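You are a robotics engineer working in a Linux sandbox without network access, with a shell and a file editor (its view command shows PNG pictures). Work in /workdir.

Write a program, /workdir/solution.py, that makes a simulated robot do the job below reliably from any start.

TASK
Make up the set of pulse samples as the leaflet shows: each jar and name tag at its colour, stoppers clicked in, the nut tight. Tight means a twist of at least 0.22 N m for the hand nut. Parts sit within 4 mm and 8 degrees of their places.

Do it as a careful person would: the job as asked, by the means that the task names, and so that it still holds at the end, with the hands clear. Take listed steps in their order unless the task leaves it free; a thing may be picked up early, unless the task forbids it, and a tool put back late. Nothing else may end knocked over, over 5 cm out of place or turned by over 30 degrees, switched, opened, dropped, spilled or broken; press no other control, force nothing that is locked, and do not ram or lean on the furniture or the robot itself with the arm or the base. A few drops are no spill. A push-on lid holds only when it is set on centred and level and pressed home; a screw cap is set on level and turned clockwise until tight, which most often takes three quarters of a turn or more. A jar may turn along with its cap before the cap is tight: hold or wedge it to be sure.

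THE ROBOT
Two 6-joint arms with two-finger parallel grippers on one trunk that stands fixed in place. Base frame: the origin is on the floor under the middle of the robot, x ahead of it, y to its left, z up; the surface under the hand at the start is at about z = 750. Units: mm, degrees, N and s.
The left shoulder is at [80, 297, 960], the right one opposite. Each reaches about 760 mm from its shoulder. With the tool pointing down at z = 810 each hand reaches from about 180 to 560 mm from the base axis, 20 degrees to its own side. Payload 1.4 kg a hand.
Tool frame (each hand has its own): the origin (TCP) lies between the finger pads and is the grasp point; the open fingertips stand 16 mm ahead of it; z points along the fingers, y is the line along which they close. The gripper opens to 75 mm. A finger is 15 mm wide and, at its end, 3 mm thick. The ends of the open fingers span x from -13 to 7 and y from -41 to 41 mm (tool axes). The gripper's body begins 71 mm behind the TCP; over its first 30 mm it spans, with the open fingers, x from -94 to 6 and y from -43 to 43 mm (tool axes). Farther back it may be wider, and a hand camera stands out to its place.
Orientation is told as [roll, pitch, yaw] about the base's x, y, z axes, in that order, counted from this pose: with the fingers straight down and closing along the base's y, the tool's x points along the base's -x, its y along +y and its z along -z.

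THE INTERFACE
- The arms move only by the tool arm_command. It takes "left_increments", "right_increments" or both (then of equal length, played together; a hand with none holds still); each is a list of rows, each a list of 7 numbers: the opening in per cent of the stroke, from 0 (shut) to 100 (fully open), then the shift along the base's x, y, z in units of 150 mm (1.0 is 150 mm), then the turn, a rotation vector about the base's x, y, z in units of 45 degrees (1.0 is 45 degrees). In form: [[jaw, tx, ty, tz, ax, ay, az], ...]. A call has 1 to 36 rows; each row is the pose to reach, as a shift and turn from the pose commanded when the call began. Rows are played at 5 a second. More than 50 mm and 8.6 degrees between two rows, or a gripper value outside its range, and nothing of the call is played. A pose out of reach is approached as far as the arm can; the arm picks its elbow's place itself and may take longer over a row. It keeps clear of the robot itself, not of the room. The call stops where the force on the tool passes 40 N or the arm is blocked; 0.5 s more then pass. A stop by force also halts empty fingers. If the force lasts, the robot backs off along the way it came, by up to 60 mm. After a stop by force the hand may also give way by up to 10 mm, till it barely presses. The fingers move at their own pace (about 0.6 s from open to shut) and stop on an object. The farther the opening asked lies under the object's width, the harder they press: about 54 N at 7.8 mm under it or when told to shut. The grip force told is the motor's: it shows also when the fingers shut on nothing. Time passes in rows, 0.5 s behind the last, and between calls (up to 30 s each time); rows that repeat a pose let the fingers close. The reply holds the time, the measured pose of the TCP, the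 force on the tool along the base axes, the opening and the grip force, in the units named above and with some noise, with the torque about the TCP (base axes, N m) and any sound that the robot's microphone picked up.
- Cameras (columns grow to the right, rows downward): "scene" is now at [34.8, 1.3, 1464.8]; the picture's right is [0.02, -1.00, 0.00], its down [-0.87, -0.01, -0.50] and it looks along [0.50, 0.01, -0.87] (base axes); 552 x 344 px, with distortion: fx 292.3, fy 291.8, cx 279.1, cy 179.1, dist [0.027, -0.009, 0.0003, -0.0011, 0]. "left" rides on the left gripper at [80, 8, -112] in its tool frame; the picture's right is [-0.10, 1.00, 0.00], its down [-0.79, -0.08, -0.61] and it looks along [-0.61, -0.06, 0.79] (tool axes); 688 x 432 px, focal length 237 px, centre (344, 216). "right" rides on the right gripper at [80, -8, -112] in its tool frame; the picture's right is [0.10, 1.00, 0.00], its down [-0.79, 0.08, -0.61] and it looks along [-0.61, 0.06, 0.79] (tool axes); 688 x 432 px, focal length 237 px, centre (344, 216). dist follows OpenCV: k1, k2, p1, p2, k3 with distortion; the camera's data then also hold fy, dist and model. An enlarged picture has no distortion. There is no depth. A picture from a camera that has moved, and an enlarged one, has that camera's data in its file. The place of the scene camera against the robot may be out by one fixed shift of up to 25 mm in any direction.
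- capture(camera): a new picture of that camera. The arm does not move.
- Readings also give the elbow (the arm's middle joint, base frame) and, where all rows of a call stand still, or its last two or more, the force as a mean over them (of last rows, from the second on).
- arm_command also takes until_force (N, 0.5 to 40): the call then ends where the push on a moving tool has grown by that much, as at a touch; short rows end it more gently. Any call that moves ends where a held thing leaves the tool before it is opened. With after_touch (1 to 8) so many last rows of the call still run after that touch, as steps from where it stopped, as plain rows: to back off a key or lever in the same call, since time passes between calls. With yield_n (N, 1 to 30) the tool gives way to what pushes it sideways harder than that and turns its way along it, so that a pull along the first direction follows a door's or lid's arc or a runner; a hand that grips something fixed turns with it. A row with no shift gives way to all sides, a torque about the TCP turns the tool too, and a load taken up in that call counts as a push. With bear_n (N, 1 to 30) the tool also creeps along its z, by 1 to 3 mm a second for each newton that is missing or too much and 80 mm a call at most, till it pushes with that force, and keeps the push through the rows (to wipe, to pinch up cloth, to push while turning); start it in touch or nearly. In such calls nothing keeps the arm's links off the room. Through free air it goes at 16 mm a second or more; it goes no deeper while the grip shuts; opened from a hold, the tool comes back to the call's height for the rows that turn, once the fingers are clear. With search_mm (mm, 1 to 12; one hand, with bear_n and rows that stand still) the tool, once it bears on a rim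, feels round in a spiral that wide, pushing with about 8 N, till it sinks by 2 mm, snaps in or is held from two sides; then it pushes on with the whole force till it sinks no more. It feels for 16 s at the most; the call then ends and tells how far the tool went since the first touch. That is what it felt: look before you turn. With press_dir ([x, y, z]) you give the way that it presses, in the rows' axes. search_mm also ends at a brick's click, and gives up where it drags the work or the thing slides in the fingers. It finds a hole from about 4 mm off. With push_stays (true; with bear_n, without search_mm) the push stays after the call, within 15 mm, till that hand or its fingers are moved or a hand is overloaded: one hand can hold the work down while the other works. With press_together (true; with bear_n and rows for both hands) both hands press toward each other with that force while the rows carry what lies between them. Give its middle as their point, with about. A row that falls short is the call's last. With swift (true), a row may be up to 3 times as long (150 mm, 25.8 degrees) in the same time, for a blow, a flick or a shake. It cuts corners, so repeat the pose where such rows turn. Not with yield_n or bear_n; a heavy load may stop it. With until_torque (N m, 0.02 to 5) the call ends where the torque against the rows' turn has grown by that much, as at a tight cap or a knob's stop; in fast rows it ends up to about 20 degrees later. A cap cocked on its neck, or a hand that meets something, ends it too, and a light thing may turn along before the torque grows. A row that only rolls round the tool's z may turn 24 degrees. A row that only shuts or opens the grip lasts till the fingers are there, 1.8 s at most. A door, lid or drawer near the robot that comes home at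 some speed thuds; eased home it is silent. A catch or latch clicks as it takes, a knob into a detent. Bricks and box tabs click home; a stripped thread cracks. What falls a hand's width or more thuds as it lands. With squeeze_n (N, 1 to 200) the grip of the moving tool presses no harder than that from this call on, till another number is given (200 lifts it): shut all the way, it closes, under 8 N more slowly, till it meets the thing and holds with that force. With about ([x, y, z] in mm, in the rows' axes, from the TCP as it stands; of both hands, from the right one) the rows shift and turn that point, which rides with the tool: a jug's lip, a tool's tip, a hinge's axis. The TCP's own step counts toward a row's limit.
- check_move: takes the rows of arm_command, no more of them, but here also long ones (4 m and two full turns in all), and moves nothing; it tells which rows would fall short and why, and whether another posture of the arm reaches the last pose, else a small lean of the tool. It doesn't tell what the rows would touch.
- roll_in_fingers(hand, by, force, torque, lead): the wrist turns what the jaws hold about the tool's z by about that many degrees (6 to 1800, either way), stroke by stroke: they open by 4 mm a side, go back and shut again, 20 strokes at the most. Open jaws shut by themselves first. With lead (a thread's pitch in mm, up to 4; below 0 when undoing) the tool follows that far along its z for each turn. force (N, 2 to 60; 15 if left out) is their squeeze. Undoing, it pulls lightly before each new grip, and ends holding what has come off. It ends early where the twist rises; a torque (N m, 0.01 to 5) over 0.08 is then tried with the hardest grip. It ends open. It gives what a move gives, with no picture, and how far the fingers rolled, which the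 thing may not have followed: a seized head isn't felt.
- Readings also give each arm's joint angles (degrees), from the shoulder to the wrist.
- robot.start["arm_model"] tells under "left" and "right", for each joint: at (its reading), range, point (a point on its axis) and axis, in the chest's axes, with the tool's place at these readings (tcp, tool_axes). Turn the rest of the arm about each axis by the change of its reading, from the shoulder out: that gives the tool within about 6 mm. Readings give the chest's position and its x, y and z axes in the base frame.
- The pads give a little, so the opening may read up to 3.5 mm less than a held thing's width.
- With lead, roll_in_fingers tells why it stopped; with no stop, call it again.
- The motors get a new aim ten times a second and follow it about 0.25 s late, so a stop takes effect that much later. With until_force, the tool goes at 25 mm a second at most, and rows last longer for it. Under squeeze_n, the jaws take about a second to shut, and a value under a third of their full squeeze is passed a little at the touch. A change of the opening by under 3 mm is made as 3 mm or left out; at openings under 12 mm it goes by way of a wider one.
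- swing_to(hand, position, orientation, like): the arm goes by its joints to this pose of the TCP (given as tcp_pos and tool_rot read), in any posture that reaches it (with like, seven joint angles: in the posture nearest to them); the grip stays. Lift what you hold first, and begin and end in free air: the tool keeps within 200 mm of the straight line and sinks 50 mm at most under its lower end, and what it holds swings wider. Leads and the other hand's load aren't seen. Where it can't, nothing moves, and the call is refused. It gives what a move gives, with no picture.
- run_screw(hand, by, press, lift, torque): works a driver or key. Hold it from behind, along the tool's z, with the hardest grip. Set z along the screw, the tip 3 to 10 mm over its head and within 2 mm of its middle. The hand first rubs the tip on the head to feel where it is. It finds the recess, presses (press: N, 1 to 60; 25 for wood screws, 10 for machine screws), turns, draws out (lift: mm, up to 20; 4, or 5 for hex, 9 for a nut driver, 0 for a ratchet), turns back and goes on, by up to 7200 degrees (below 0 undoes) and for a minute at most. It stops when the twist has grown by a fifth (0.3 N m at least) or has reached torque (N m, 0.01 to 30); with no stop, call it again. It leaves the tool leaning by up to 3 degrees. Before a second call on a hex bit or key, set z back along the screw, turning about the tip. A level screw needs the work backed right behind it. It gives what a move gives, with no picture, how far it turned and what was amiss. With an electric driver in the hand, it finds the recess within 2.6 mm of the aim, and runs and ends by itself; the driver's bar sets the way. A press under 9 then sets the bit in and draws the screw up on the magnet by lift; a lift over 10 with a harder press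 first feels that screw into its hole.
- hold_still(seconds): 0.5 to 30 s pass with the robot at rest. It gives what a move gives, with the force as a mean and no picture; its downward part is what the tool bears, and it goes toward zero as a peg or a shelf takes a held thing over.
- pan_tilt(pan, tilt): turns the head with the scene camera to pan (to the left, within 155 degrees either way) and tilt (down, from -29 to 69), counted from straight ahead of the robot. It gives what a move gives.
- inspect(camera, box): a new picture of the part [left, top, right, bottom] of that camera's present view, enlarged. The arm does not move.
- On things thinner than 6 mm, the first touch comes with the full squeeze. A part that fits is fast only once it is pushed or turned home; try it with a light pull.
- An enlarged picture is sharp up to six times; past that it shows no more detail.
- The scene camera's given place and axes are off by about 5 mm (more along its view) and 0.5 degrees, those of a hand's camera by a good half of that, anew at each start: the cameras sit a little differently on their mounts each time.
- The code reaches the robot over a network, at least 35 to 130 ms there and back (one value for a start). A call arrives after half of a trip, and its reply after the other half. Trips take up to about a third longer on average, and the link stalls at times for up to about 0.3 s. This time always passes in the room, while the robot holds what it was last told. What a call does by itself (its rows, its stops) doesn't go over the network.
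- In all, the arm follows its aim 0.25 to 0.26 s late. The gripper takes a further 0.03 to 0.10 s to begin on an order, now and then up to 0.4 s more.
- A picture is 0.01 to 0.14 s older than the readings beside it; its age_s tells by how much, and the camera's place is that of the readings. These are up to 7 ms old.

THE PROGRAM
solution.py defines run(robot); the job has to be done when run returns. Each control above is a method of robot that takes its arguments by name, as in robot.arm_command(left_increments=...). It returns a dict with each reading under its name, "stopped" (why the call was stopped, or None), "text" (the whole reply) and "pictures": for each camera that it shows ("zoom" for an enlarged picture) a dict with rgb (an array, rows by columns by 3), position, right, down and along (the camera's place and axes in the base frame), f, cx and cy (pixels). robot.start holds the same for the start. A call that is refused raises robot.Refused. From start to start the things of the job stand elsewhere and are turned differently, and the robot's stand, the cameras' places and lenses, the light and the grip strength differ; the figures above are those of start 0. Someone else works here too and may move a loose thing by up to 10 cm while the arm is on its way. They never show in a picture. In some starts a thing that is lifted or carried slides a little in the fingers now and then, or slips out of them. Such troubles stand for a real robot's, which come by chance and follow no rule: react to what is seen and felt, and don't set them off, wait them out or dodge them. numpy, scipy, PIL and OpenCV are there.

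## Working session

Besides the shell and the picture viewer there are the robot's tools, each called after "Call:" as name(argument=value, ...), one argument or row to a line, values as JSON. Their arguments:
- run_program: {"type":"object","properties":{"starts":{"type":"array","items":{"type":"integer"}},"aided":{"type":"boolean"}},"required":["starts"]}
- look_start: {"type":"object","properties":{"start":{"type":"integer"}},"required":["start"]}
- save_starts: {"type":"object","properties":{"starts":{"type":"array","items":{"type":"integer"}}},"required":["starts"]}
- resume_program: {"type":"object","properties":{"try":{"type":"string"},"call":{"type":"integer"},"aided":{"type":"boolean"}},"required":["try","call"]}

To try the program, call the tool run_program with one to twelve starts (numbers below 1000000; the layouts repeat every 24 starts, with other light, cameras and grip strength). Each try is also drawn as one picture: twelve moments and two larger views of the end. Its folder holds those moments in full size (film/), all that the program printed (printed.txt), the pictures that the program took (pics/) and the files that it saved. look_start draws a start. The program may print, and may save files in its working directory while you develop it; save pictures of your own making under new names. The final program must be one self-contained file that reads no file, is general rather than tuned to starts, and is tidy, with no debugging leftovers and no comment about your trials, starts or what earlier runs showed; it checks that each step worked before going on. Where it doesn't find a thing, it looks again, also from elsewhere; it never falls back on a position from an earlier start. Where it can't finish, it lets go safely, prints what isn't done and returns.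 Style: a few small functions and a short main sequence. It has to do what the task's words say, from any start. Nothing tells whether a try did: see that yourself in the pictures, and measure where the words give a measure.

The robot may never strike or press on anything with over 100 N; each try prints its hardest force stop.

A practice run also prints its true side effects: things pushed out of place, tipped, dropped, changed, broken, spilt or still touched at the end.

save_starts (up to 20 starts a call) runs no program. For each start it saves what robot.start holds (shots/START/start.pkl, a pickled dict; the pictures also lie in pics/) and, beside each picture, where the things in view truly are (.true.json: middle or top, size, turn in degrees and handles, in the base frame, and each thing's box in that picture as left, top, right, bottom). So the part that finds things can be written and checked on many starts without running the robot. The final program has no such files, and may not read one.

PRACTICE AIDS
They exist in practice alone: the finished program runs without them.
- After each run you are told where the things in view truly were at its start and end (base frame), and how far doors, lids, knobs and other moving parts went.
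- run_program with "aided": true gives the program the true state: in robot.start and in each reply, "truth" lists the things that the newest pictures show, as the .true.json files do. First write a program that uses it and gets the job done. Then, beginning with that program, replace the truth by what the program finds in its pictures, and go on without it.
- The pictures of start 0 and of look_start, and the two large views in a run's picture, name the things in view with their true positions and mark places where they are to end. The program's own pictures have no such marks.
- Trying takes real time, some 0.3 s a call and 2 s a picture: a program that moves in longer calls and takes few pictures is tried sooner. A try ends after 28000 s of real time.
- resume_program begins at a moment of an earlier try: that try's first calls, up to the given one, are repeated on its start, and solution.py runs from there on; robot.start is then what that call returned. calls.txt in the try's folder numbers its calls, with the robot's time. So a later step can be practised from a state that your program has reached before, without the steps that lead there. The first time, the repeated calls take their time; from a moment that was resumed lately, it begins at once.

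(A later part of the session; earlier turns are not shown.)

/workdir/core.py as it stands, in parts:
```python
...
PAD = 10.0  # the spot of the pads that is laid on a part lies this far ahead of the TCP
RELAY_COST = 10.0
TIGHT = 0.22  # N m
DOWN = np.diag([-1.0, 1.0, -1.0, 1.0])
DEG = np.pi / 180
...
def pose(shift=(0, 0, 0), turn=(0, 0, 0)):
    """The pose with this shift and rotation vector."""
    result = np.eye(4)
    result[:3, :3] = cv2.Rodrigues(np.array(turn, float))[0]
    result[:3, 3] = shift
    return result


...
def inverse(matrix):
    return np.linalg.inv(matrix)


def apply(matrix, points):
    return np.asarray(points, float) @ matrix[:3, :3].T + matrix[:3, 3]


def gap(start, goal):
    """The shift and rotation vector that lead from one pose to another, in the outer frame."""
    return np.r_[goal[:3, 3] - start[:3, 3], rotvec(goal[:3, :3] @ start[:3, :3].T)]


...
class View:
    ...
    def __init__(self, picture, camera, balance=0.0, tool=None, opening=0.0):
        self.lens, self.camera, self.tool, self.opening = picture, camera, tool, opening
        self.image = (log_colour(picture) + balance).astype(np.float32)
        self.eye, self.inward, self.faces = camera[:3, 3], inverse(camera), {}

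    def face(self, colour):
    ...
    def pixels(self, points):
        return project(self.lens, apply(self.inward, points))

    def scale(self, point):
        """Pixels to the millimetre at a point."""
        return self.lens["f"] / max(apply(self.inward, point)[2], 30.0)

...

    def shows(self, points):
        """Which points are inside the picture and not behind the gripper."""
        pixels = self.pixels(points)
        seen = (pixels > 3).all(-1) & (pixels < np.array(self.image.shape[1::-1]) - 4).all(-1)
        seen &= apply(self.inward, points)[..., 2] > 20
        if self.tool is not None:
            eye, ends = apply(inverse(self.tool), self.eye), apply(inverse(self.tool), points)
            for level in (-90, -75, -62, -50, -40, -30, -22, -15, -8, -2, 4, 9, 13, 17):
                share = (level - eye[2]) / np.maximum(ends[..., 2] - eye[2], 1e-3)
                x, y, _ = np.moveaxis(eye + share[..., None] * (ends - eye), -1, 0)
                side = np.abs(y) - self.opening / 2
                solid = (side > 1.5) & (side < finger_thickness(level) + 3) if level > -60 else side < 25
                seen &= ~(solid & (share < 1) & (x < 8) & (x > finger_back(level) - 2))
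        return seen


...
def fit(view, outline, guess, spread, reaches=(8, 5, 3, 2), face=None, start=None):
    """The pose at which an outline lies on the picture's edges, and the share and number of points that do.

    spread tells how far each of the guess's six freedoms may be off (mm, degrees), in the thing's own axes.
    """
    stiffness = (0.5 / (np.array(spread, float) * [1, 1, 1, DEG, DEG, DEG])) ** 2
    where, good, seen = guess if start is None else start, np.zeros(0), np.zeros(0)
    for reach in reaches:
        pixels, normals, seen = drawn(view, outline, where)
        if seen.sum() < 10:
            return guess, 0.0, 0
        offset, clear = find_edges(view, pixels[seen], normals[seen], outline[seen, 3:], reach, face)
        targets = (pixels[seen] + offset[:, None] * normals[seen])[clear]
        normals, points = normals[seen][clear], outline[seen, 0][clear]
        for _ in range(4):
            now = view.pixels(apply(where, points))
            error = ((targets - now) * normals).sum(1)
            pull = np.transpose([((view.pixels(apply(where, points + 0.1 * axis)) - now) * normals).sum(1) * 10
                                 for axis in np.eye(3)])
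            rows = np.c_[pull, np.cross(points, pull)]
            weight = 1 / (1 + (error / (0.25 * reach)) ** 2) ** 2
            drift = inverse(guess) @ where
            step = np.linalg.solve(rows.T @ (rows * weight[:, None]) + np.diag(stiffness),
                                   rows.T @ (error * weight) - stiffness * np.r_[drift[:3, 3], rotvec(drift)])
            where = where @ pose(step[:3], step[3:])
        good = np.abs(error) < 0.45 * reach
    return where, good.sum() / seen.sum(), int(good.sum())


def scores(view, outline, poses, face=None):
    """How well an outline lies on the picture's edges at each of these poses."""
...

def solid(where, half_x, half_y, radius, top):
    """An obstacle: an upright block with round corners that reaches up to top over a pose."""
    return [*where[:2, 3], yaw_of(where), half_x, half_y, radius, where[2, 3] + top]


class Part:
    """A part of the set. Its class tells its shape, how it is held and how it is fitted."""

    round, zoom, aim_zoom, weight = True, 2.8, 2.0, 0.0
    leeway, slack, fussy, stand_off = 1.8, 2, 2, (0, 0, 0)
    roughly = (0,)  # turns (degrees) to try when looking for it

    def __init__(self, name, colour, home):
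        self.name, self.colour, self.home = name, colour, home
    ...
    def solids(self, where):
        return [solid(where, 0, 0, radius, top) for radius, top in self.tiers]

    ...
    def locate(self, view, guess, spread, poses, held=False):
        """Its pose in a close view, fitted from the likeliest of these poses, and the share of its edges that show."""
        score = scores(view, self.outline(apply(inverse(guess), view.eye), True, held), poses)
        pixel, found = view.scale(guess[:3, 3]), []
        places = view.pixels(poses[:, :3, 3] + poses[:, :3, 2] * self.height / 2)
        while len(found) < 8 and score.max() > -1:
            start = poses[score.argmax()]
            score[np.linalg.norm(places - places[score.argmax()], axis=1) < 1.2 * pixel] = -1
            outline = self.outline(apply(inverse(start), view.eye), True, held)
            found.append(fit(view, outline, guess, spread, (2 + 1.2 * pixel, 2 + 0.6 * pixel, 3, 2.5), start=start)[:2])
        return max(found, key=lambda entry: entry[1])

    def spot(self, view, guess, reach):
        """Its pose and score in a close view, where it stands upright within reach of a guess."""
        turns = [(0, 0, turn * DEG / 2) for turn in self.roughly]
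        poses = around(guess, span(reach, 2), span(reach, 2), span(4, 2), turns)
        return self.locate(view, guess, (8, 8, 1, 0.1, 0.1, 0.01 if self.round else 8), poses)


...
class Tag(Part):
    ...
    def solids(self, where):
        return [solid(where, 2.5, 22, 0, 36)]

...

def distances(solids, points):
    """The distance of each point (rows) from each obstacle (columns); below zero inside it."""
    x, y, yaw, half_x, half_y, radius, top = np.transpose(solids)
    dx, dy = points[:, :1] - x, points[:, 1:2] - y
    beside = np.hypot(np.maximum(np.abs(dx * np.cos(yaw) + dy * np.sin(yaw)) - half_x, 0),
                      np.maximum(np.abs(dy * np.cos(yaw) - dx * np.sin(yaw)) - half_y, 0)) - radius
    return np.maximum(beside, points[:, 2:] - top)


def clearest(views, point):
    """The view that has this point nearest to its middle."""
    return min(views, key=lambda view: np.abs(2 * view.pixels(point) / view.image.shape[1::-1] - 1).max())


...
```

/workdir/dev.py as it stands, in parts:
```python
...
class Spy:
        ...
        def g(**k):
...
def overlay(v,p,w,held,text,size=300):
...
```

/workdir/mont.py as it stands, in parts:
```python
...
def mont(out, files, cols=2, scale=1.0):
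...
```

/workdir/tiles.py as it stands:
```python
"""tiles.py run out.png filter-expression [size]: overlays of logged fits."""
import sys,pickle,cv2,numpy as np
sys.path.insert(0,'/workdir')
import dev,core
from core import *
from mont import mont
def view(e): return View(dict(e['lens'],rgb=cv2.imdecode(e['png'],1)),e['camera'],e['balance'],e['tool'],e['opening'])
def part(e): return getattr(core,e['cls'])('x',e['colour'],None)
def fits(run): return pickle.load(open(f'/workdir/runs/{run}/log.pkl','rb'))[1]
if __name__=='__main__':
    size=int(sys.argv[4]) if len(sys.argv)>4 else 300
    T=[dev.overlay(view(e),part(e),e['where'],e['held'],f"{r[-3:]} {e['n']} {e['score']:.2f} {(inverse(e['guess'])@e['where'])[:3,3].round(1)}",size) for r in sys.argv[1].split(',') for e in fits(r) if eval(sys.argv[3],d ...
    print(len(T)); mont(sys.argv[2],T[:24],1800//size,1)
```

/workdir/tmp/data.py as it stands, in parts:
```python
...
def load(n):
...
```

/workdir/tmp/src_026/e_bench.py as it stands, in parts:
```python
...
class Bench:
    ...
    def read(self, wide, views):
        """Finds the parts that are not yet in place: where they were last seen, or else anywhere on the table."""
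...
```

View /workdir/tmp/t.png

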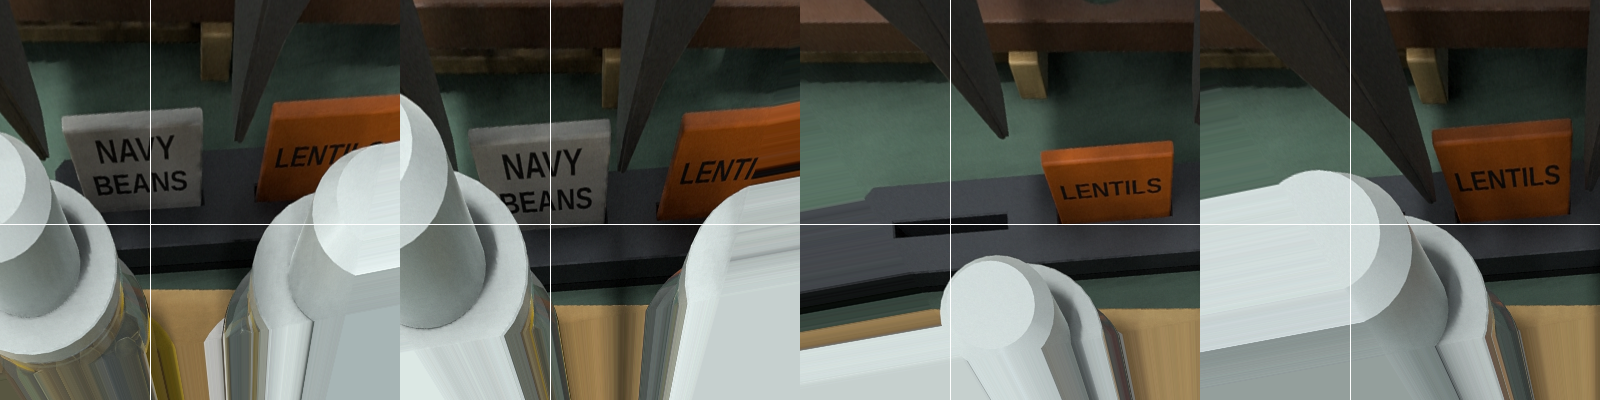

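```bash
cd /workdir && cp -r src tmp/src_027 && cp core.py tmp/core_027.py && python - <<'EOF'
def sub(path, old, new):
    s=open(path).read(); assert s.count(old)==1,(path,old,s.count(old)); open(path,'w').write(s.replace(old,new))
V='src/b_vision.py'; P='src/b_z_parts.py'; G='src/g_carry.py'; A='src/c_arm.py'; D='src/d_scene.py'; B='src/a_base.py'
# solids and distances move to the geometry
s=open(D).read(); a=s.index('def distances'); b=s.index('def clearest'); dist=s[a:b]; open(D,'w').write(s[:a]+s[b:])
s=open(P).read(); a=s.index('def solid('); b=s.index('class Part'); sol=s[a:b]; open(P,'w').write(s[:a]+s[b:])
open(B,'a').write(sol+dist)
sub(V,'''        self.eye, self.inward, self.faces = camera[:3, 3], inverse(camera), {}
''','''        self.eye, self.inward, self.faces, self.screens = camera[:3, 3], inverse(camera), {}, []
''')
sub(V,'''    def shows(self, points):
        """Which points are inside the picture and not behind the gripper."""''','''    def mind(self, solids, point):
        """Notes the round obstacles that may hide what lies about a point."""
        near = distances(solids, np.linspace(self.eye, point, 12)).min(0) < 35
        self.screens = solids[near & (solids[:, 4] == 0)]

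    def shows(self, points):
        """Which points are inside the picture and behind neither an obstacle nor the gripper."""''')
sub(V,'''        if self.tool is not None:
            eye, ends''','''        if len(self.screens):
            spots = np.linspace(self.eye, points, 32)[2:-1].reshape(-1, 3)
            seen &= distances(self.screens, spots).reshape(29, len(points), -1).min((0, 2)) > 1.5
        if self.tool is not None:
            eye, ends''')
sub(V,'''    return where, good.sum() / seen.sum(), int(good.sum())''','''    return where, good.sum() / max(seen.sum(), 36), int(good.sum())''')
sub(P,'''        pixel, found = view.scale(guess[:3, 3]), []
        places = view.pixels(poses[:, :3, 3] + poses[:, :3, 2] * self.height / 2)
        while len(found) < 8 and score.max() > -1:
            start = poses[score.argmax()]
            score[np.linalg.norm(places - places[score.argmax()], axis=1) < 1.2 * pixel] = -1
            outline = self.outline(apply(inverse(start), view.eye), True, held)
            found.append(fit(view, outline, guess, spread, (2 + 1.2 * pixel, 2 + 0.6 * pixel, 3, 2.5), start=start)[:2])
        return max(found, key=lambda entry: entry[1])
''','''        pixel, found = view.scale(guess[:3, 3]), []
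        corners = poses @ np.transpose([(0, self.width / 2, 0, 1), (0, -self.width / 2, self.height, 1)])
        places = view.pixels(corners.transpose(0, 2, 1)[..., :3])
        while len(found) < 10 and score.max() > -1:
            start = poses[score.argmax()]
            score[np.linalg.norm(places - places[score.argmax()], axis=2).max(1) < 1.3 * pixel] = -1
            outline = self.outline(apply(inverse(start), view.eye), True, held)
            where, share, _ = fit(view, outline, guess, spread, (2 + 1.2 * pixel, 2 + 0.6 * pixel, 3, 2.5), start=start)
            drift = gap(np.eye(4), inverse(guess) @ where) / np.repeat([1, DEG], 3) / spread
            merit = share + GRADE * scores(view, outline, where[None])[0] - PRIOR * drift @ drift
            found.append((merit, where, share))
        return max(found, key=lambda entry: entry[0])[1:]
''')
sub(B,'RELAY_COST = 10.0\n','RELAY_COST = 10.0\nGRADE, PRIOR = 0.5, 0.004\n')
EOF
./build.sh; cat > tmp/replay.py <<'EOF'
import sys,re,glob,os; sys.path.insert(0,'/workdir')
from tiles import *
import dev; Part.locate=dev._locate
def bench_at(run,n):
    cks=sorted(int(os.path.basename(f)[:-4]) for f in glob.glob(f'/workdir/runs/{run}/ck/*.pkl'))
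    return pickle.load(open(f'/workdir/runs/{run}/ck/{max(c for c in cks if c<n)}.pkl','rb'))[0]
def screened(run,e):
    v=view(e); b=bench_at(run,e['n']); g=e['guess']
    same=[p for p in b.parts if type(p).__name__==e['cls'] and not p.done and (p.colour==e['colour'] and e['cls']!='Stopper' or p.pose is not None and np.linalg.norm(p.pose[:2,3]-g[:2,3])<25)]
    if e['cls']=='Nut': same=[b.nut]
    v.mind(b.solids(*same),g[:3,3]); return v
if __name__=='__main__':
  import time; t0=time.time(); T=[]
  for run in sys.argv[1].split(','):
    for e in fits(run):
        if e['held'] or e['spread'][0]!=8: continue
        v=screened(run,e); p=part(e)
        w,s=p.spot(v,e['guess'],12 if e['guess'][2,3]<757 else 4)
        d=gap(e['where'],w)[:3]
        if np.linalg.norm(d)>0.8 or s<0.7 or abs(s-e['score'])>0.1:
            print(run[-3:],e['n'],e['cls'],e['colour'],'old %.2f'%e['score'],gap(e['guess'],e['where'])[:3],'new %.2f'%s,gap(e['guess'],w)[:3],len(v.screens))
            T.append(dev.overlay(v,p,w,False,f"{run[-2:]} {e['n']} {s:.2f}"))
  print(time.time()-t0); mont('tmp/t.png',T[:24],6,1)
EOF
python tmp/replay.py 027_start96,027_start98,027_start99
```

```text
t96 180 Jar yellow old 0.38 [ 2.39  1.96 -2.24] new 0.79 [2.36 1.82 1.5 ] 4
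t96 197 Jar yellow old 0.66 [-0.32 -0.71 -0.81] new 0.82 [-0.31 -0.69 -0.81] 4
t96 211 Jar yellow old 0.78 [2.72 1.84 1.64] new 0.89 [2.72 1.87 1.66] 4
t96 363 Tag black old 0.85 [-0.03  1.21  0.38] new 1.00 [-0.13  1.21  0.43] 7
t96 436 Tag green old 0.77 [ 1.29 -0.74  0.01] new 1.00 [-0.48 -0.63  1.14] 7
t96 474 Tag white old 0.74 [-8.1  -0.58 -0.87] new 0.82 [-3.48 -0.98 -4.12] 8
t96 590 Nut black old 0.70 [-0.03 -0.85  0.77] new 0.70 [-0.03 -0.84  0.78] 0
t96 608 Nut black old 0.68 [ 0.42 -0.2   0.53] new 0.69 [ 0.42 -0.21  0.53] 7
t98 132 Jar yellow old 0.75 [0.54 1.84 1.53] new 0.88 [0.54 1.85 1.54] 4
t98 150 Jar orange old 0.10 [-4.28 12.01  0.27] new 0.10 [-3.76 12.21  0.09] 0
t98 342 Tag black old 0.83 [ 5.03 -1.27 -5.01] new 0.84 [-1.06  0.39  1.17] 4
t98 346 Tag black old 0.94 [-5.36  1.97  6.1 ] new 0.94 [-1.48  2.52  3.25] 5
t98 432 Tag green old 0.56 [-1.64 -1.92  0.77] new 0.94 [-1.05 -1.85  0.38] 5
t98 506 Tag green old 0.83 [9.79 1.36 5.1 ] new 0.80 [12.51  3.85  2.95] 4
t98 526 Tag yellow old 0.56 [-0.73 -1.26  0.31] new 0.94 [-0.3  -1.21 -0.  ] 4
t98 652 Nut black old 0.69 [ 0.34 -0.18 -0.5 ] new 0.69 [ 0.34 -0.18 -0.5 ] 7
t99 383 Tag yellow old 0.70 [-0.65  0.27  1.06] new 1.00 [-1.02  0.31  1.27] 5
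24.428115367889404
```

```bash
cd /workdir && cat build.sh && wc -l src/*.py && cat src/a_base.py
```

```text
#!/bin/bash
cd /workdir; cat src/*.py > core.py
  124 src/a_base.py
  338 src/b_vision.py
  147 src/b_z_parts.py
  305 src/c_arm.py
  107 src/d_scene.py
   78 src/e_bench.py
   86 src/f_plan.py
  190 src/g_carry.py
   57 src/h_nut.py
   69 src/i_main.py
 1501 total
"""Makes up the pulse sample set: jars, stoppers, name tags, keeper bar and hand nut.

Lengths are in mm and poses are 4x4 matrices. The pose of a part is that of the middle of its foot.
Each arm is calibrated by looking at the tray, and every grasp and fit is steered by its hand camera.
"""
import cv2
import numpy as np
from scipy.optimize import least_squares

TABLE = 750.0
TRAY_TOP = 769.5
COLOURS = ("black", "red", "green", "yellow", "white", "orange")
POCKET_Y = dict(zip(COLOURS, (182.0, 116.0, 50.0, -50.0, -116.0, -182.0)))
SLOT_X, SLOT_FLOOR, POCKET_FLOOR, BAR_TOP = -46.0, -12.0, -12.0, 64.0
RGB = dict(black=(52, 53, 55), red=(150, 50, 46), green=(62, 128, 62), yellow=(185, 152, 32),
           white=(195, 195, 190), orange=(190, 95, 35), wood=(165, 130, 72), flank=(100, 80, 38),
           mat=(85, 103, 91), slot=(55, 38, 15), brown=(92, 66, 56), finger=(35, 35, 35))
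PAD = 10.0  # the spot of the pads that is laid on a part lies this far ahead of the TCP
RELAY_COST = 10.0
GRADE, PRIOR = 0.5, 0.004
TIGHT = 0.22  # N m
DOWN = np.diag([-1.0, 1.0, -1.0, 1.0])
DEG = np.pi / 180


def DEBUG(*a):
    print(*a)


class Trouble(Exception):
    """A step that did not work."""


# ---------------------------------------------------------------- geometry

def pose(shift=(0, 0, 0), turn=(0, 0, 0)):
    """The pose with this shift and rotation vector."""
    result = np.eye(4)
    result[:3, :3] = cv2.Rodrigues(np.array(turn, float))[0]
    result[:3, 3] = shift
    return result


def at(x=0.0, y=0.0, z=0.0, yaw=0.0):
    return pose((x, y, z), (0, 0, yaw))


def rotvec(matrix):
    r = matrix[:3, :3]
    axis = np.array([r[2, 1] - r[1, 2], r[0, 2] - r[2, 0], r[1, 0] - r[0, 1]]) / 2
    sine = np.linalg.norm(axis)
    return axis * np.arctan2(sine, (np.trace(r) - 1) / 2) / max(sine, 1e-12)


def yaw_of(matrix):
    return np.arctan2(matrix[1, 0], matrix[0, 0])


def inverse(matrix):
    return np.linalg.inv(matrix)


def apply(matrix, points):
    return np.asarray(points, float) @ matrix[:3, :3].T + matrix[:3, 3]


def gap(start, goal):
    """The shift and rotation vector that lead from one pose to another, in the outer frame."""
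    return np.r_[goal[:3, 3] - start[:3, 3], rotvec(goal[:3, :3] @ start[:3, :3].T)]


def moved(start, step):
    result = pose(start[:3, 3] + step[:3], step[3:])
    result[:3, :3] = result[:3, :3] @ start[:3, :3]
    return result


def raised(matrix, height):
    return at(z=height) @ matrix


def withdrawn(tool, height):
    """A tool pose raised within the plane of its fingers, so that they keep clear of what lies between them."""
    way = np.array([0, 0, 1]) - tool[2, 1] * tool[:3, 1]
    return pose(way * height / way[2]) @ tool


def frame(axes, origin):
    """The pose whose axes come nearest to these three rounded ones."""
    u, _, v = np.linalg.svd(np.transpose(axes))
    result = pose(origin)
    result[:3, :3] = u @ v
    return result


def from_angles(position, angles):
    roll, pitch, yaw = np.radians(angles)
    return at(*position, yaw) @ pose(turn=(0, pitch, 0)) @ pose(turn=(roll, 0, 0)) @ DOWN


def to_angles(matrix):
    r = matrix @ DOWN
    return np.degrees([np.arctan2(r[2, 1], r[2, 2]), -np.arcsin(r[2, 0]), yaw_of(r)])


def pointing(position, heading, tilt):
    """A tool pose whose fingers point down, tilted forward along the heading."""
    return at(*position, heading) @ pose(turn=(0, -tilt, 0)) @ DOWN


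def solid(where, half_x, half_y, radius, top):
    """An obstacle: an upright block with round corners that reaches up to top over a pose."""
    return [*where[:2, 3], yaw_of(where), half_x, half_y, radius, where[2, 3] + top]


def distances(solids, points):
    """The distance of each point (rows) from each obstacle (columns); below zero inside it."""
    x, y, yaw, half_x, half_y, radius, top = np.transpose(solids)
    dx, dy = points[:, :1] - x, points[:, 1:2] - y
    beside = np.hypot(np.maximum(np.abs(dx * np.cos(yaw) + dy * np.sin(yaw)) - half_x, 0),
                      np.maximum(np.abs(dy * np.cos(yaw) - dx * np.sin(yaw)) - half_y, 0)) - radius
    return np.maximum(beside, points[:, 2:] - top)
```

```bash
cd /workdir && cat src/b_vision.py src/b_z_parts.py
```

```text
# ---------------------------------------------------------------- pictures

def shade(name):
    return np.log(np.array(RGB[name]) + 12.0)


def tint(colours):
    return colours @ (np.eye(3) - 1 / 3).astype(colours.dtype)


def log_colour(picture):
    return cv2.GaussianBlur(np.log(picture["rgb"].astype(np.float32) + 12), (0, 0), 0.7)


def balance_of(picture):
    """What has to be added to a picture's log colour to give the mat its proper colour."""
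    offsets = shade("mat") - log_colour(picture)[::4, ::4].reshape(-1, 3)
    greenish = offsets[np.abs(offsets @ [1, -1, 0] - 0.06) < 0.13]
    return np.median(greenish, 0) if len(greenish) > 100 else np.zeros(3)


def camera_pose(picture):
    return frame([picture["right"], picture["down"], picture["along"]], picture["position"])


def project(lens, points):
    """Pixels of points given in the camera's frame."""
    x, y = np.moveaxis(points[..., :2] / np.maximum(points[..., 2:], 1.0), -1, 0)
    if "dist" in lens:
        k1, k2, p1, p2, k3 = lens["dist"]
        r = np.minimum(x * x + y * y, 2.5)
        g = 1 + k1 * r + k2 * r ** 2 + k3 * r ** 3
        x, y = x * g + 2 * p1 * x * y + p2 * (r + 2 * x * x), y * g + p1 * (r + 2 * y * y) + 2 * p2 * x * y
    return np.stack([x * lens["f"] + lens["cx"], y * lens.get("fy", lens["f"]) + lens["cy"]], -1) - 0.5


def enlarge(robot, camera, middle, zoom):
    """An enlarged picture around a point given in the camera's frame."""
    lens = robot.start["pictures"][camera]
    size = np.array(lens["rgb"].shape[1::-1])
    half = size / zoom / 2
    centre = np.clip(project(lens, middle), half, size - half)
    box = [int(round(v)) for v in np.r_[centre - half, centre + half]]
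    return robot.inspect(camera=camera, box=box)["pictures"]["zoom"]


def finger_back(z):
    """How far the wedge of a finger reaches along the tool's x."""
    return np.interp(z, [-48, -35, -14, 16], [-94, -68, -38, -7])


def finger_thickness(z):
    return np.interp(z, [-48, -12, 16], [22, 7, 2.5])


class View:
    """A picture in log colour with its camera's pose; for a hand camera also the tool's pose and opening."""

    def __init__(self, picture, camera, balance=0.0, tool=None, opening=0.0):
        self.lens, self.camera, self.tool, self.opening = picture, camera, tool, opening
        self.image = (log_colour(picture) + balance).astype(np.float32)
        self.eye, self.inward, self.faces, self.screens = camera[:3, 3], inverse(camera), {}, []

    def face(self, colour):
        """A map of how far each pixel has this colour, in light or in shade."""
        if colour not in self.faces:
            seen, wanted = tint(self.image), tint(shade(colour)).astype(np.float32)
            light = self.image.mean(-1) - shade("mat").mean()
            if colour == "black":
                member = np.exp(-((seen - wanted) ** 2).sum(-1) / 0.03) * np.clip((-0.2 - light) / 0.25, 0, 1)
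            elif colour == "white":
                member = np.interp(np.linalg.norm(seen - wanted, axis=-1), [0.05, 0.12], [1, 0])
                member = np.maximum(member * np.clip((0.4 + light) / 0.25, 0, 1), member ** 0.3 * (light > 0.4))
            else:
                along = seen @ wanted / (wanted @ wanted)
                across = ((seen - along[..., None] * wanted) ** 2).sum(-1) / (wanted @ wanted + 0.1)
                member = np.exp(-across / 0.06) * np.interp(along, [0.5, 0.7, 1.8, 2.2], [0, 1, 1, 0])
            self.faces[colour] = member.astype(np.float32)
        return self.faces[colour]

    def pixels(self, points):
        return project(self.lens, apply(self.inward, points))

    def scale(self, point):
        """Pixels to the millimetre at a point."""
        return self.lens["f"] / max(apply(self.inward, point)[2], 30.0)

    def sample(self, pixels, image=None):
        image = self.image if image is None else image
        grid = pixels.astype(np.float32)
        return cv2.remap(image, grid[..., 0], grid[..., 1], cv2.INTER_LINEAR, borderMode=cv2.BORDER_REPLICATE)

    def mind(self, solids, point):
        """Notes the round obstacles that may hide what lies about a point."""
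        near = distances(solids, np.linspace(self.eye, point, 12)).min(0) < 35
        self.screens = solids[near & (solids[:, 4] == 0)]

    def shows(self, points):
        """Which points are inside the picture and behind neither an obstacle nor the gripper."""
        pixels = self.pixels(points)
        seen = (pixels > 3).all(-1) & (pixels < np.array(self.image.shape[1::-1]) - 4).all(-1)
        seen &= apply(self.inward, points)[..., 2] > 20
        if len(self.screens):
            spots = np.linspace(self.eye, points, 32)[2:-1].reshape(-1, 3)
            seen &= distances(self.screens, spots).reshape(29, len(points), -1).min((0, 2)) > 1.5
        if self.tool is not None:
            eye, ends = apply(inverse(self.tool), self.eye), apply(inverse(self.tool), points)
            for level in (-90, -75, -62, -50, -40, -30, -22, -15, -8, -2, 4, 9, 13, 17):
                share = (level - eye[2]) / np.maximum(ends[..., 2] - eye[2], 1e-3)
                x, y, _ = np.moveaxis(eye + share[..., None] * (ends - eye), -1, 0)
                side = np.abs(y) - self.opening / 2
                solid = (side > 1.5) & (side < finger_thickness(level) + 3) if level > -60 else side < 25
                seen &= ~(solid & (share < 1) & (x < 8) & (x > finger_back(level) - 2))
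        return seen


# ---------------------------------------------------------------- outlines and their fit

def arc(centre, radius, count, first=0.0, last=360.0, outward=1):
    """Edge points, each with its tangent and the way out of the face that it bounds."""
    angle = np.radians(first + (last - first) * (np.arange(count) + 0.5) / count)
    ray = np.c_[np.cos(angle), np.sin(angle), 0 * angle]
    return np.stack([np.array(centre) + radius * ray, np.cross([0, 0, 1], ray), outward * ray], 1)


def line(first, last, outward, count):
    first, along = np.array(first, float), np.subtract(last, first)
    return np.array([(first + along * (k + 0.5) / count, along / np.linalg.norm(along), outward)
                     for k in range(count)])


def between(edges, inside, outside):
    """Edges with the change of colour that is to be met across them."""
    change = np.broadcast_to(shade(outside) - shade(inside), (len(edges), 1, 3))
    return np.concatenate([edges, change], 1)


def flanks(radius, low, high, eye):
    """The two upright edges of a cylinder as an eye sees it."""
    toward, spread = np.arctan2(eye[1], eye[0]), np.arccos(min(radius / np.hypot(*eye[:2]), 1))
    rays = [np.array([np.cos(angle), np.sin(angle), 0]) for angle in (toward - spread, toward + spread)]
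    return np.concatenate([line(radius * ray + [0, 0, low], radius * ray + [0, 0, high], ray, int(high - low) // 2 + 1)
                           for ray in rays])


def turned_outline(profile, eye, creases):
    """The silhouette, or all edges in sight, of a turned body with this profile of (radius, height) pairs."""
    corners = np.array([(0, 0), *profile, (0, profile[-1][1])], float)
    steps = np.diff(corners, axis=0)
    normals = steps[:, ::-1] * [1, -1] / np.linalg.norm(steps, axis=1)[:, None]
    parts = [flanks(r, low + 0.5, high - 0.5, eye) for (r, low), (s, high) in zip(profile, profile[1:]) if r == s]
    for (radius, height), (outward, upward) in zip(profile, normals[:-1] + normals[1:]):
        parts.append(arc((0, 0, height), radius, int(3 * radius), outward=outward))
        parts[-1][:, 2, 2] = upward
    edges = np.concatenate(parts)
    beside = edges[:, 0] + 0.25 * edges[:, 2]
    rays = (beside - eye) / np.linalg.norm(beside - eye, axis=1)[:, None]
    spots = beside + np.arange(-35, 0.1 if creases else 35, 0.5)[:, None, None] * rays
    inside = np.hypot(spots[..., 0], spots[..., 1]) < np.interp(spots[..., 2], *corners[1:-1].T[::-1], 0, 0)
    return edges[~inside.any(0)]


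def block_outline(low, high, eye, corner, creases):
    """The silhouette, or all edges in sight, of a block between two corners; the edges' ends are left out."""
    bounds, parts = np.array([low, high], float), []
    facing = [eye < bounds[0], eye > bounds[1]]
    for axis, (a, b) in enumerate(((1, 2), (0, 2), (0, 1))):
        length = high[axis] - low[axis] - 2 * corner
        for i, j in np.ndindex(2, 2):
            if 0 < int(facing[i][a]) + int(facing[j][b]) < 2 + creases and length > 0:
                ends, outward = bounds + [[corner], [-corner]], np.zeros(3)
                ends[:, a], ends[:, b], outward[[a, b]] = bounds[i, a], bounds[j, b], (2 * i - 1, 2 * j - 1)
                parts.append(line(*ends, outward, int(2.5 * length ** 0.6)))
    return np.concatenate(parts)


def tray_outline():
    parts = [between(line((34.4, -212, 0), (34.4, 212, 0), (1, 0, 0), 50), "wood", "mat"),
             between(line((-60.9, -212, -0.9), (-60.9, 212, -0.9), (-1, 0, 0), 60), "wood", "flank")]
    for colour, y in POCKET_Y.items():
        parts += [between(arc((0, y, 0), 30.85, 48), colour, "wood"),
                  between(arc((0, y, 0.1), 25.15, 24), "wood", colour)]
        for s in (1, -1):
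            x, end = SLOT_X + 3.2 * s, y + 22.85 * s
            parts += [between(line((x, y - 20, -0.7), (x, y + 20, -0.7), (s, 0, 0), 10), "slot", "wood"),
                      between(line((-48, end, -0.7), (-44, end, -0.7), (0, s, 0), 3), "slot", "wood")]
    parts += [between(line((-52, 221.8 * s, -0.5), (26, 221.8 * s, -0.5), (0, s, 0), 16), "wood", "mat")
              for s in (1, -1)]
    return np.concatenate(parts)


def finger_outline():
    """The outline of the fully opened fingers, in the tool's frame."""
    parts = []
    for s in (1, -1):
        parts += [line((5.5, 40.9 * s, 14), (5.5, 45.1 * s, -9.5), (0, s, 0), 14),
                  line((5.5, 46.1 * s, -13.1), (5.3, 57.2 * s, -39.3), (0, s, 0), 14),
                  line((5.5, 39.3 * s, 15.9), (5.5, 40.2 * s, 15.9), (0, 0, 1), 4),
                  line((-8.7, 38.1 * s, 14.6), (-37, 39.6 * s, -13.4), (0, -s, 0), 14)]
    return between(np.concatenate(parts), "finger", "mat")


TRAY = tray_outline()


def drawn(view, outline, where):
    """Pixels, outward normals in the picture and visibility of an outline at a pose."""
    points = apply(where, outline[:, 0])
    pixels = view.pixels(points)
    along, out = (view.pixels(points + 0.1 * outline[:, k] @ where[:3, :3].T) - pixels for k in (1, 2))
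    normals = np.c_[along[:, 1], -along[:, 0]]
    normals *= np.sign((normals * out).sum(1, keepdims=True)) / (np.linalg.norm(normals, axis=1)[:, None] + 1e-12)
    return pixels, normals, view.shows(points)


def likeness(change, wanted):
    """How much of the wanted change of colour a change holds, less what it holds besides."""
    size = np.linalg.norm(wanted, axis=-1)
    along = (change * wanted).sum(-1) / size
    return (along - np.sqrt(np.maximum((change ** 2).sum(-1) - along ** 2, 0))) / size


def contrast(change):
    return np.sqrt((change ** 2).sum(-1) + 5 * (tint(change) ** 2).sum(-1))


def stepping_out(change, inner, outer):
    """How well a change of colour fits the edge of a face, given how far either side has the face's colour."""
    return np.tanh(contrast(change) / 0.45) * inner * (1 - 0.5 * outer)


def find_edges(view, pixels, normals, wanted, reach, face=None):
    """Where the edge lies along each normal, and whether it is a clear one.

    An edge is a step out of a face, given a map of its colour; else the wanted change of colour; else any step.
    """
    steps = np.arange(-2 * int(reach + 3), 2 * int(reach + 3) + 1) / 2
    spots = pixels[:, None] + steps[:, None] * normals[:, None]
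    profile = view.sample(spots)
    change = profile[:, 6:] - profile[:, :-6]
    if face is not None:
        member = view.sample(spots, face)
        score = stepping_out(change, member[:, :-6], member[:, 6:])
    elif wanted.size:
        score = np.minimum(likeness(change, wanted), 1.2)
    else:
        score = contrast(change)
        score = np.tanh(score / 0.16 - 0.3) * (score == cv2.dilate(score, np.ones((1, 7))))
    best = np.argmax(score * (1 - 0.3 * (steps[3:-3] / reach) ** 2), 1)
    rows = np.arange(len(best))
    slope = (np.diff(np.exp(profile), axis=1) * change[rows, best][:, None]).sum(2)
    middles = steps[:-1] + 0.25
    weight = np.maximum(slope, 0) ** 2 * (np.abs(middles - steps[best + 3][:, None]) < 2.1)
    return (weight * middles).sum(1) / (weight.sum(1) + 1e-9), score[rows, best] > 0.2


def fit(view, outline, guess, spread, reaches=(8, 5, 3, 2), face=None, start=None):
    """The pose at which an outline lies on the picture's edges, and the share and number of points that do.

    spread tells how far each of the guess's six freedoms may be off (mm, degrees), in the thing's own axes.
    """
    stiffness = (0.5 / (np.array(spread, float) * [1, 1, 1, DEG, DEG, DEG])) ** 2
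    where, good, seen = guess if start is None else start, np.zeros(0), np.zeros(0)
    for reach in reaches:
        pixels, normals, seen = drawn(view, outline, where)
        if seen.sum() < 10:
            return guess, 0.0, 0
        offset, clear = find_edges(view, pixels[seen], normals[seen], outline[seen, 3:], reach, face)
        targets = (pixels[seen] + offset[:, None] * normals[seen])[clear]
        normals, points = normals[seen][clear], outline[seen, 0][clear]
        for _ in range(4):
            now = view.pixels(apply(where, points))
            error = ((targets - now) * normals).sum(1)
            pull = np.transpose([((view.pixels(apply(where, points + 0.1 * axis)) - now) * normals).sum(1) * 10
                                 for axis in np.eye(3)])
            rows = np.c_[pull, np.cross(points, pull)]
            weight = 1 / (1 + (error / (0.25 * reach)) ** 2) ** 2
            drift = inverse(guess) @ where
            step = np.linalg.solve(rows.T @ (rows * weight[:, None]) + np.diag(stiffness),
                                   rows.T @ (error * weight) - stiffness * np.r_[drift[:3, 3], rotvec(drift)])
            where = where @ pose(step[:3], step[3:])
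        good = np.abs(error) < 0.45 * reach
    return where, good.sum() / max(seen.sum(), 36), int(good.sum())


def scores(view, outline, poses, face=None):
    """How well an outline lies on the picture's edges at each of these poses."""
    middle = poses[len(poses) // 2]
    _, normals, seen = drawn(view, outline, middle)
    if seen.sum() < 10:
        return np.zeros(len(poses))
    keep = np.flatnonzero(seen)[::seen.sum() // (240 if outline.shape[1] > 3 else 80) + 1]
    pixels = view.pixels(outline[keep, 0] @ poses[:, :3, :3].transpose(0, 2, 1) + poses[:, None, :3, 3])
    offset = normals[keep] * max(1.7, 1.3 * view.scale(middle[:3, 3]))
    inner, outer = pixels - offset, pixels + offset
    change = view.sample(outer) - view.sample(inner)
    if face is not None:
        return stepping_out(change, view.sample(inner, face), view.sample(outer, face)).mean(1)
    if outline.shape[1] > 3:
        return np.clip(likeness(change, outline[keep, 3]), 0, 0.6).mean(1)
    along = offset[:, ::-1] * [1, -1]
    grain = contrast(view.sample(pixels + along) - view.sample(pixels - along))
    return np.tanh((contrast(change) - grain) / 0.25).mean(1)


def best_of(view, outline, poses, face=None):
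    """The one of these poses at which an outline lies best on the picture's edges, and its score."""
    score = scores(view, outline, poses, face)
    return poses[score.argmax()], score.max()


def around(guess, xs=(0,), ys=(0,), zs=(0,), turns=((0, 0, 0),)):
    """Poses on a grid round a guess, in its own axes."""
    shifts = np.stack(np.meshgrid(xs, ys, zs, indexing="ij"), -1).reshape(-1, 3)
    poses = np.repeat([pose(turn=turn) for turn in turns], len(shifts), 0)
    poses[:, :3, 3] = np.tile(shifts, (len(turns), 1))
    return guess @ poses


def span(half, step):
    return np.arange(-(half // step), half // step + 1) * step


def swivel(view, outline, guess, reach):
    """The guess, turned about the camera by up to reach degrees to where the outline matches best."""
    grid, found = span(reach, 160 / view.lens["f"]) * DEG, []
    for roll in span(reach, 1.5) * DEG:
        turns = np.array([pose(turn=(a, b, roll)) for a in grid for b in grid])
        found.append(best_of(view, outline, view.camera @ turns @ view.inward @ guess))
    return max(found, key=lambda entry: entry[1])[0]


def shuffle(view, outline, guess):
    """The guess, moved over the table to where the outline matches best."""
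    turns = [(0, 0, turn * DEG) for turn in span(3, 1)]
    return best_of(view, outline, around(guess, span(20, 2), span(20, 2), turns=turns))[0]


# ---------------------------------------------------------------- the parts

class Part:
    """A part of the set. Its class tells its shape, how it is held and how it is fitted."""

    round, zoom, aim_zoom, weight = True, 2.8, 2.0, 0.0
    leeway, slack, fussy, stand_off = 1.8, 2, 2, (0, 0, 0)
    roughly = (0,)  # turns (degrees) to try when looking for it

    def __init__(self, name, colour, home):
        self.name, self.colour, self.home = name, colour, home
        self.pose, self.done = None, False

    def outline(self, eye, close, held):
        return turned_outline(self.profile, eye, close)

    def solids(self, where):
        return [solid(where, 0, 0, radius, top) for radius, top in self.tiers]

    def grip(self, tilt, heading=0.0, lean=0.0, along=0.0):
        """The tool's pose in the part's frame, with the pads on the part and the fingertips over its ledge."""
        turn = pose(turn=(0, -lean * DEG, 0)) @ pointing((0, 0, 0), heading * DEG, tilt * DEG) @ at(z=-PAD)
        tips = apply(turn, [(x, 0, 16) for x in (-7, 6)])
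        return at(0, along, max(self.waist, self.ledge + 1.7 - tips[:, 2].min())) @ turn

    def grips(self, side):
        """The ways to hold it, each after its cost."""
        return [(abs(tilt - 15) ** 1.5 / 12, self.grip(tilt))
                for tilt in (15, 10, 20, 5, 25, 0, 30, 35, 40, 44, 48, 52, 55)]

    def underside(self):
        """Points round its foot."""
        _, _, _, half_x, half_y, radius, _ = self.solids(np.eye(4))[0]
        return np.array([(x, y, 0) for x in (-half_x - radius, 0, half_x + radius)
                         for y in np.linspace(-1, 1, int(half_y) // 10 + 3) * (half_y + radius)])

    def stand(self, where):
        """What it is kept on, as obstacles."""
        return []

    def find(self, view, guess, reach):
        """Its pose, standing within reach of a guess, and a score for how clear it is; by its colour from afar."""
        poses = around(guess, span(reach, 2), span(reach, 2), turns=[(0, 0, turn * DEG) for turn in self.roughly])
        face, pixel = view.face(self.colour), view.scale(guess[:3, 3])
        where, _ = best_of(view, self.outline(apply(inverse(guess), view.eye), False, False), poses, face)
        outline = self.outline(apply(inverse(where), view.eye), False, False)
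        spread = (5, 5, 0.3, 0.05, 0.05, 0.01 if self.round else 5)
        where, _, _ = fit(view, outline, where, spread, (2 + 1.5 * pixel, 2 + 0.6 * pixel, 2), face)
        return where, best_of(view, outline, where[None], face)[1]

    def locate(self, view, guess, spread, poses, held=False):
        """Its pose in a close view, fitted from the likeliest of these poses, and the share of its edges that show."""
        score = scores(view, self.outline(apply(inverse(guess), view.eye), True, held), poses)
        pixel, found = view.scale(guess[:3, 3]), []
        corners = poses @ np.transpose([(0, self.width / 2, 0, 1), (0, -self.width / 2, self.height, 1)])
        places = view.pixels(corners.transpose(0, 2, 1)[..., :3])
        while len(found) < 10 and score.max() > -1:
            start = poses[score.argmax()]
            score[np.linalg.norm(places - places[score.argmax()], axis=2).max(1) < 1.3 * pixel] = -1
            outline = self.outline(apply(inverse(start), view.eye), True, held)
            where, share, _ = fit(view, outline, guess, spread, (2 + 1.2 * pixel, 2 + 0.6 * pixel, 3, 2.5), start=start)
            drift = gap(np.eye(4), inverse(guess) @ where) / np.repeat([1, DEG], 3) / spread
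            merit = share + GRADE * scores(view, outline, where[None])[0] - PRIOR * drift @ drift
            found.append((merit, where, share))
        return max(found, key=lambda entry: entry[0])[1:]

    def spot(self, view, guess, reach):
        """Its pose and score in a close view, where it stands upright within reach of a guess."""
        turns = [(0, 0, turn * DEG / 2) for turn in self.roughly]
        poses = around(guess, span(reach, 2), span(reach, 2), span(4, 2), turns)
        return self.locate(view, guess, (8, 8, 1, 0.1, 0.1, 0.01 if self.round else 8), poses)


class Jar(Part):
    tiers, width, height, foot = ((22.5, 50), (18, 62)), 45, 62, 0
    rank, clear, room = 3, 0.28, 14
    waist, ledge, play, entry, weight, leeway = 35, 0, 7, 12, 0.8, 5

    def outline(self, eye, close, held):
        toward = np.arctan2(eye[1], eye[0]) / DEG
        rims = [arc((0, 0, height), 22.5, 36, toward - 72, toward + 72) for height in (29.5, 45.2)]
        rims[0][:, 2], rims[1][:, 2] = (0, 0, -1), (0, 0, 1)
        mouth = [arc((0, 0, 62), 18.25, 48), arc((0, 0, 62), 14.5, 40)] if close else []
        return np.concatenate([*rims, *mouth, flanks(22.5, 30.5, 44.4, eye), flanks(22.5, 31, 44, eye)])


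class Stopper(Part):
    profile = ((13.2, 0.5), (13.9, 1.6), (13.9, 9), (18.25, 9), (18.25, 12.5), (10.9, 12.8), (10.9, 26.8), (8.1, 29.6))
    tiers, width, height, foot = ((18.5, 13), (10.8, 30)), 21.6, 30, 0
    rank, clear, room = 2, 0.55, 10
    waist, ledge, play, entry, slack = 22, 13.5, 7, 9, 3.5


class Nut(Part):
    profile = ((9, 0), (9, 5.6), (17.65, 5.6), (17.65, 14.6), (16.85, 15.7))
    tiers, width, height, foot = ((17.5, 16),), 35, 16, 0
    rank, clear, room = 4, 0.35, 10
    waist, ledge, play, entry, slack, fussy = 10.5, 1.5, 7, 10, 4, 10

    def outline(self, eye, close, held):
        edges = turned_outline(self.profile, eye, close)
        if not close:
            return edges
        return np.concatenate([edges[edges[:, 0, 2] != 14.6], arc((0, 0, 15.7), 4.2, 36, outward=-1)])


class Tag(Part):
    round, roughly = False, (-8, 0, 8)
    width, height, foot = 44, 36, 4
    rank, clear, room = 1, 0.5, 1
    waist, ledge, play, entry, leeway = 27, 14, 5, 12, 3

    def outline(self, eye, close, held):
        edges = block_outline((-2.5, -21.4, 0.7 if held else 14), (2.5, 21.4, 35.3), eye, 1, close)
        return edges if held else edges[edges[:, 0, 2] > 14.1]

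    def solids(self, where):
        return [solid(where, 2.5, 22, 0, 36)]

    def stand(self, where):
        return [solid(where, 20, 33, 0, 13)]


class Bar(Part):
    round, roughly, zoom, aim_zoom = False, (-1, 0, 1), 1.2, 1.1
    width, height, foot = 40, 10, 14
    rank, clear, room = 0, 0.4, 0
    waist, ledge, play, entry, weight, fussy, stand_off = 5, -9, 5, 28, 1.0, 1, (55, 0, 6)

    def outline(self, eye, close, held):
        holes = [arc((0, y, 10), 13.4, 24, outward=-1) for y in POCKET_Y.values()]
        return np.concatenate([block_outline((-20, -212, 0), (20, 212, 10), eye, 7, close), *holes,
                               arc((0, 0, 10), 4.9, 16, outward=-1)])

    def solids(self, where):
        return [solid(where, 20, 212, 0, 10)]

    def grips(self, side):
        return sorted([(tilt ** 2 / 250 + lean / 8 + max(lean - 14, 0) * 1.5 + along / 25,
                        self.grip(tilt, -90 * side, lean, along * side))
                       for tilt in (0, 10, 20, 30) for lean in (0, 8, 11, 14, 17, 20, 23)
                       for along in (0, 25, 50, 83, 116, 149)], key=lambda entry: entry[0])

    def stand(self, where):
        return [solid(where @ at(y=y), 30, 7, 0, 6) for y in (-82, 82)]
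```

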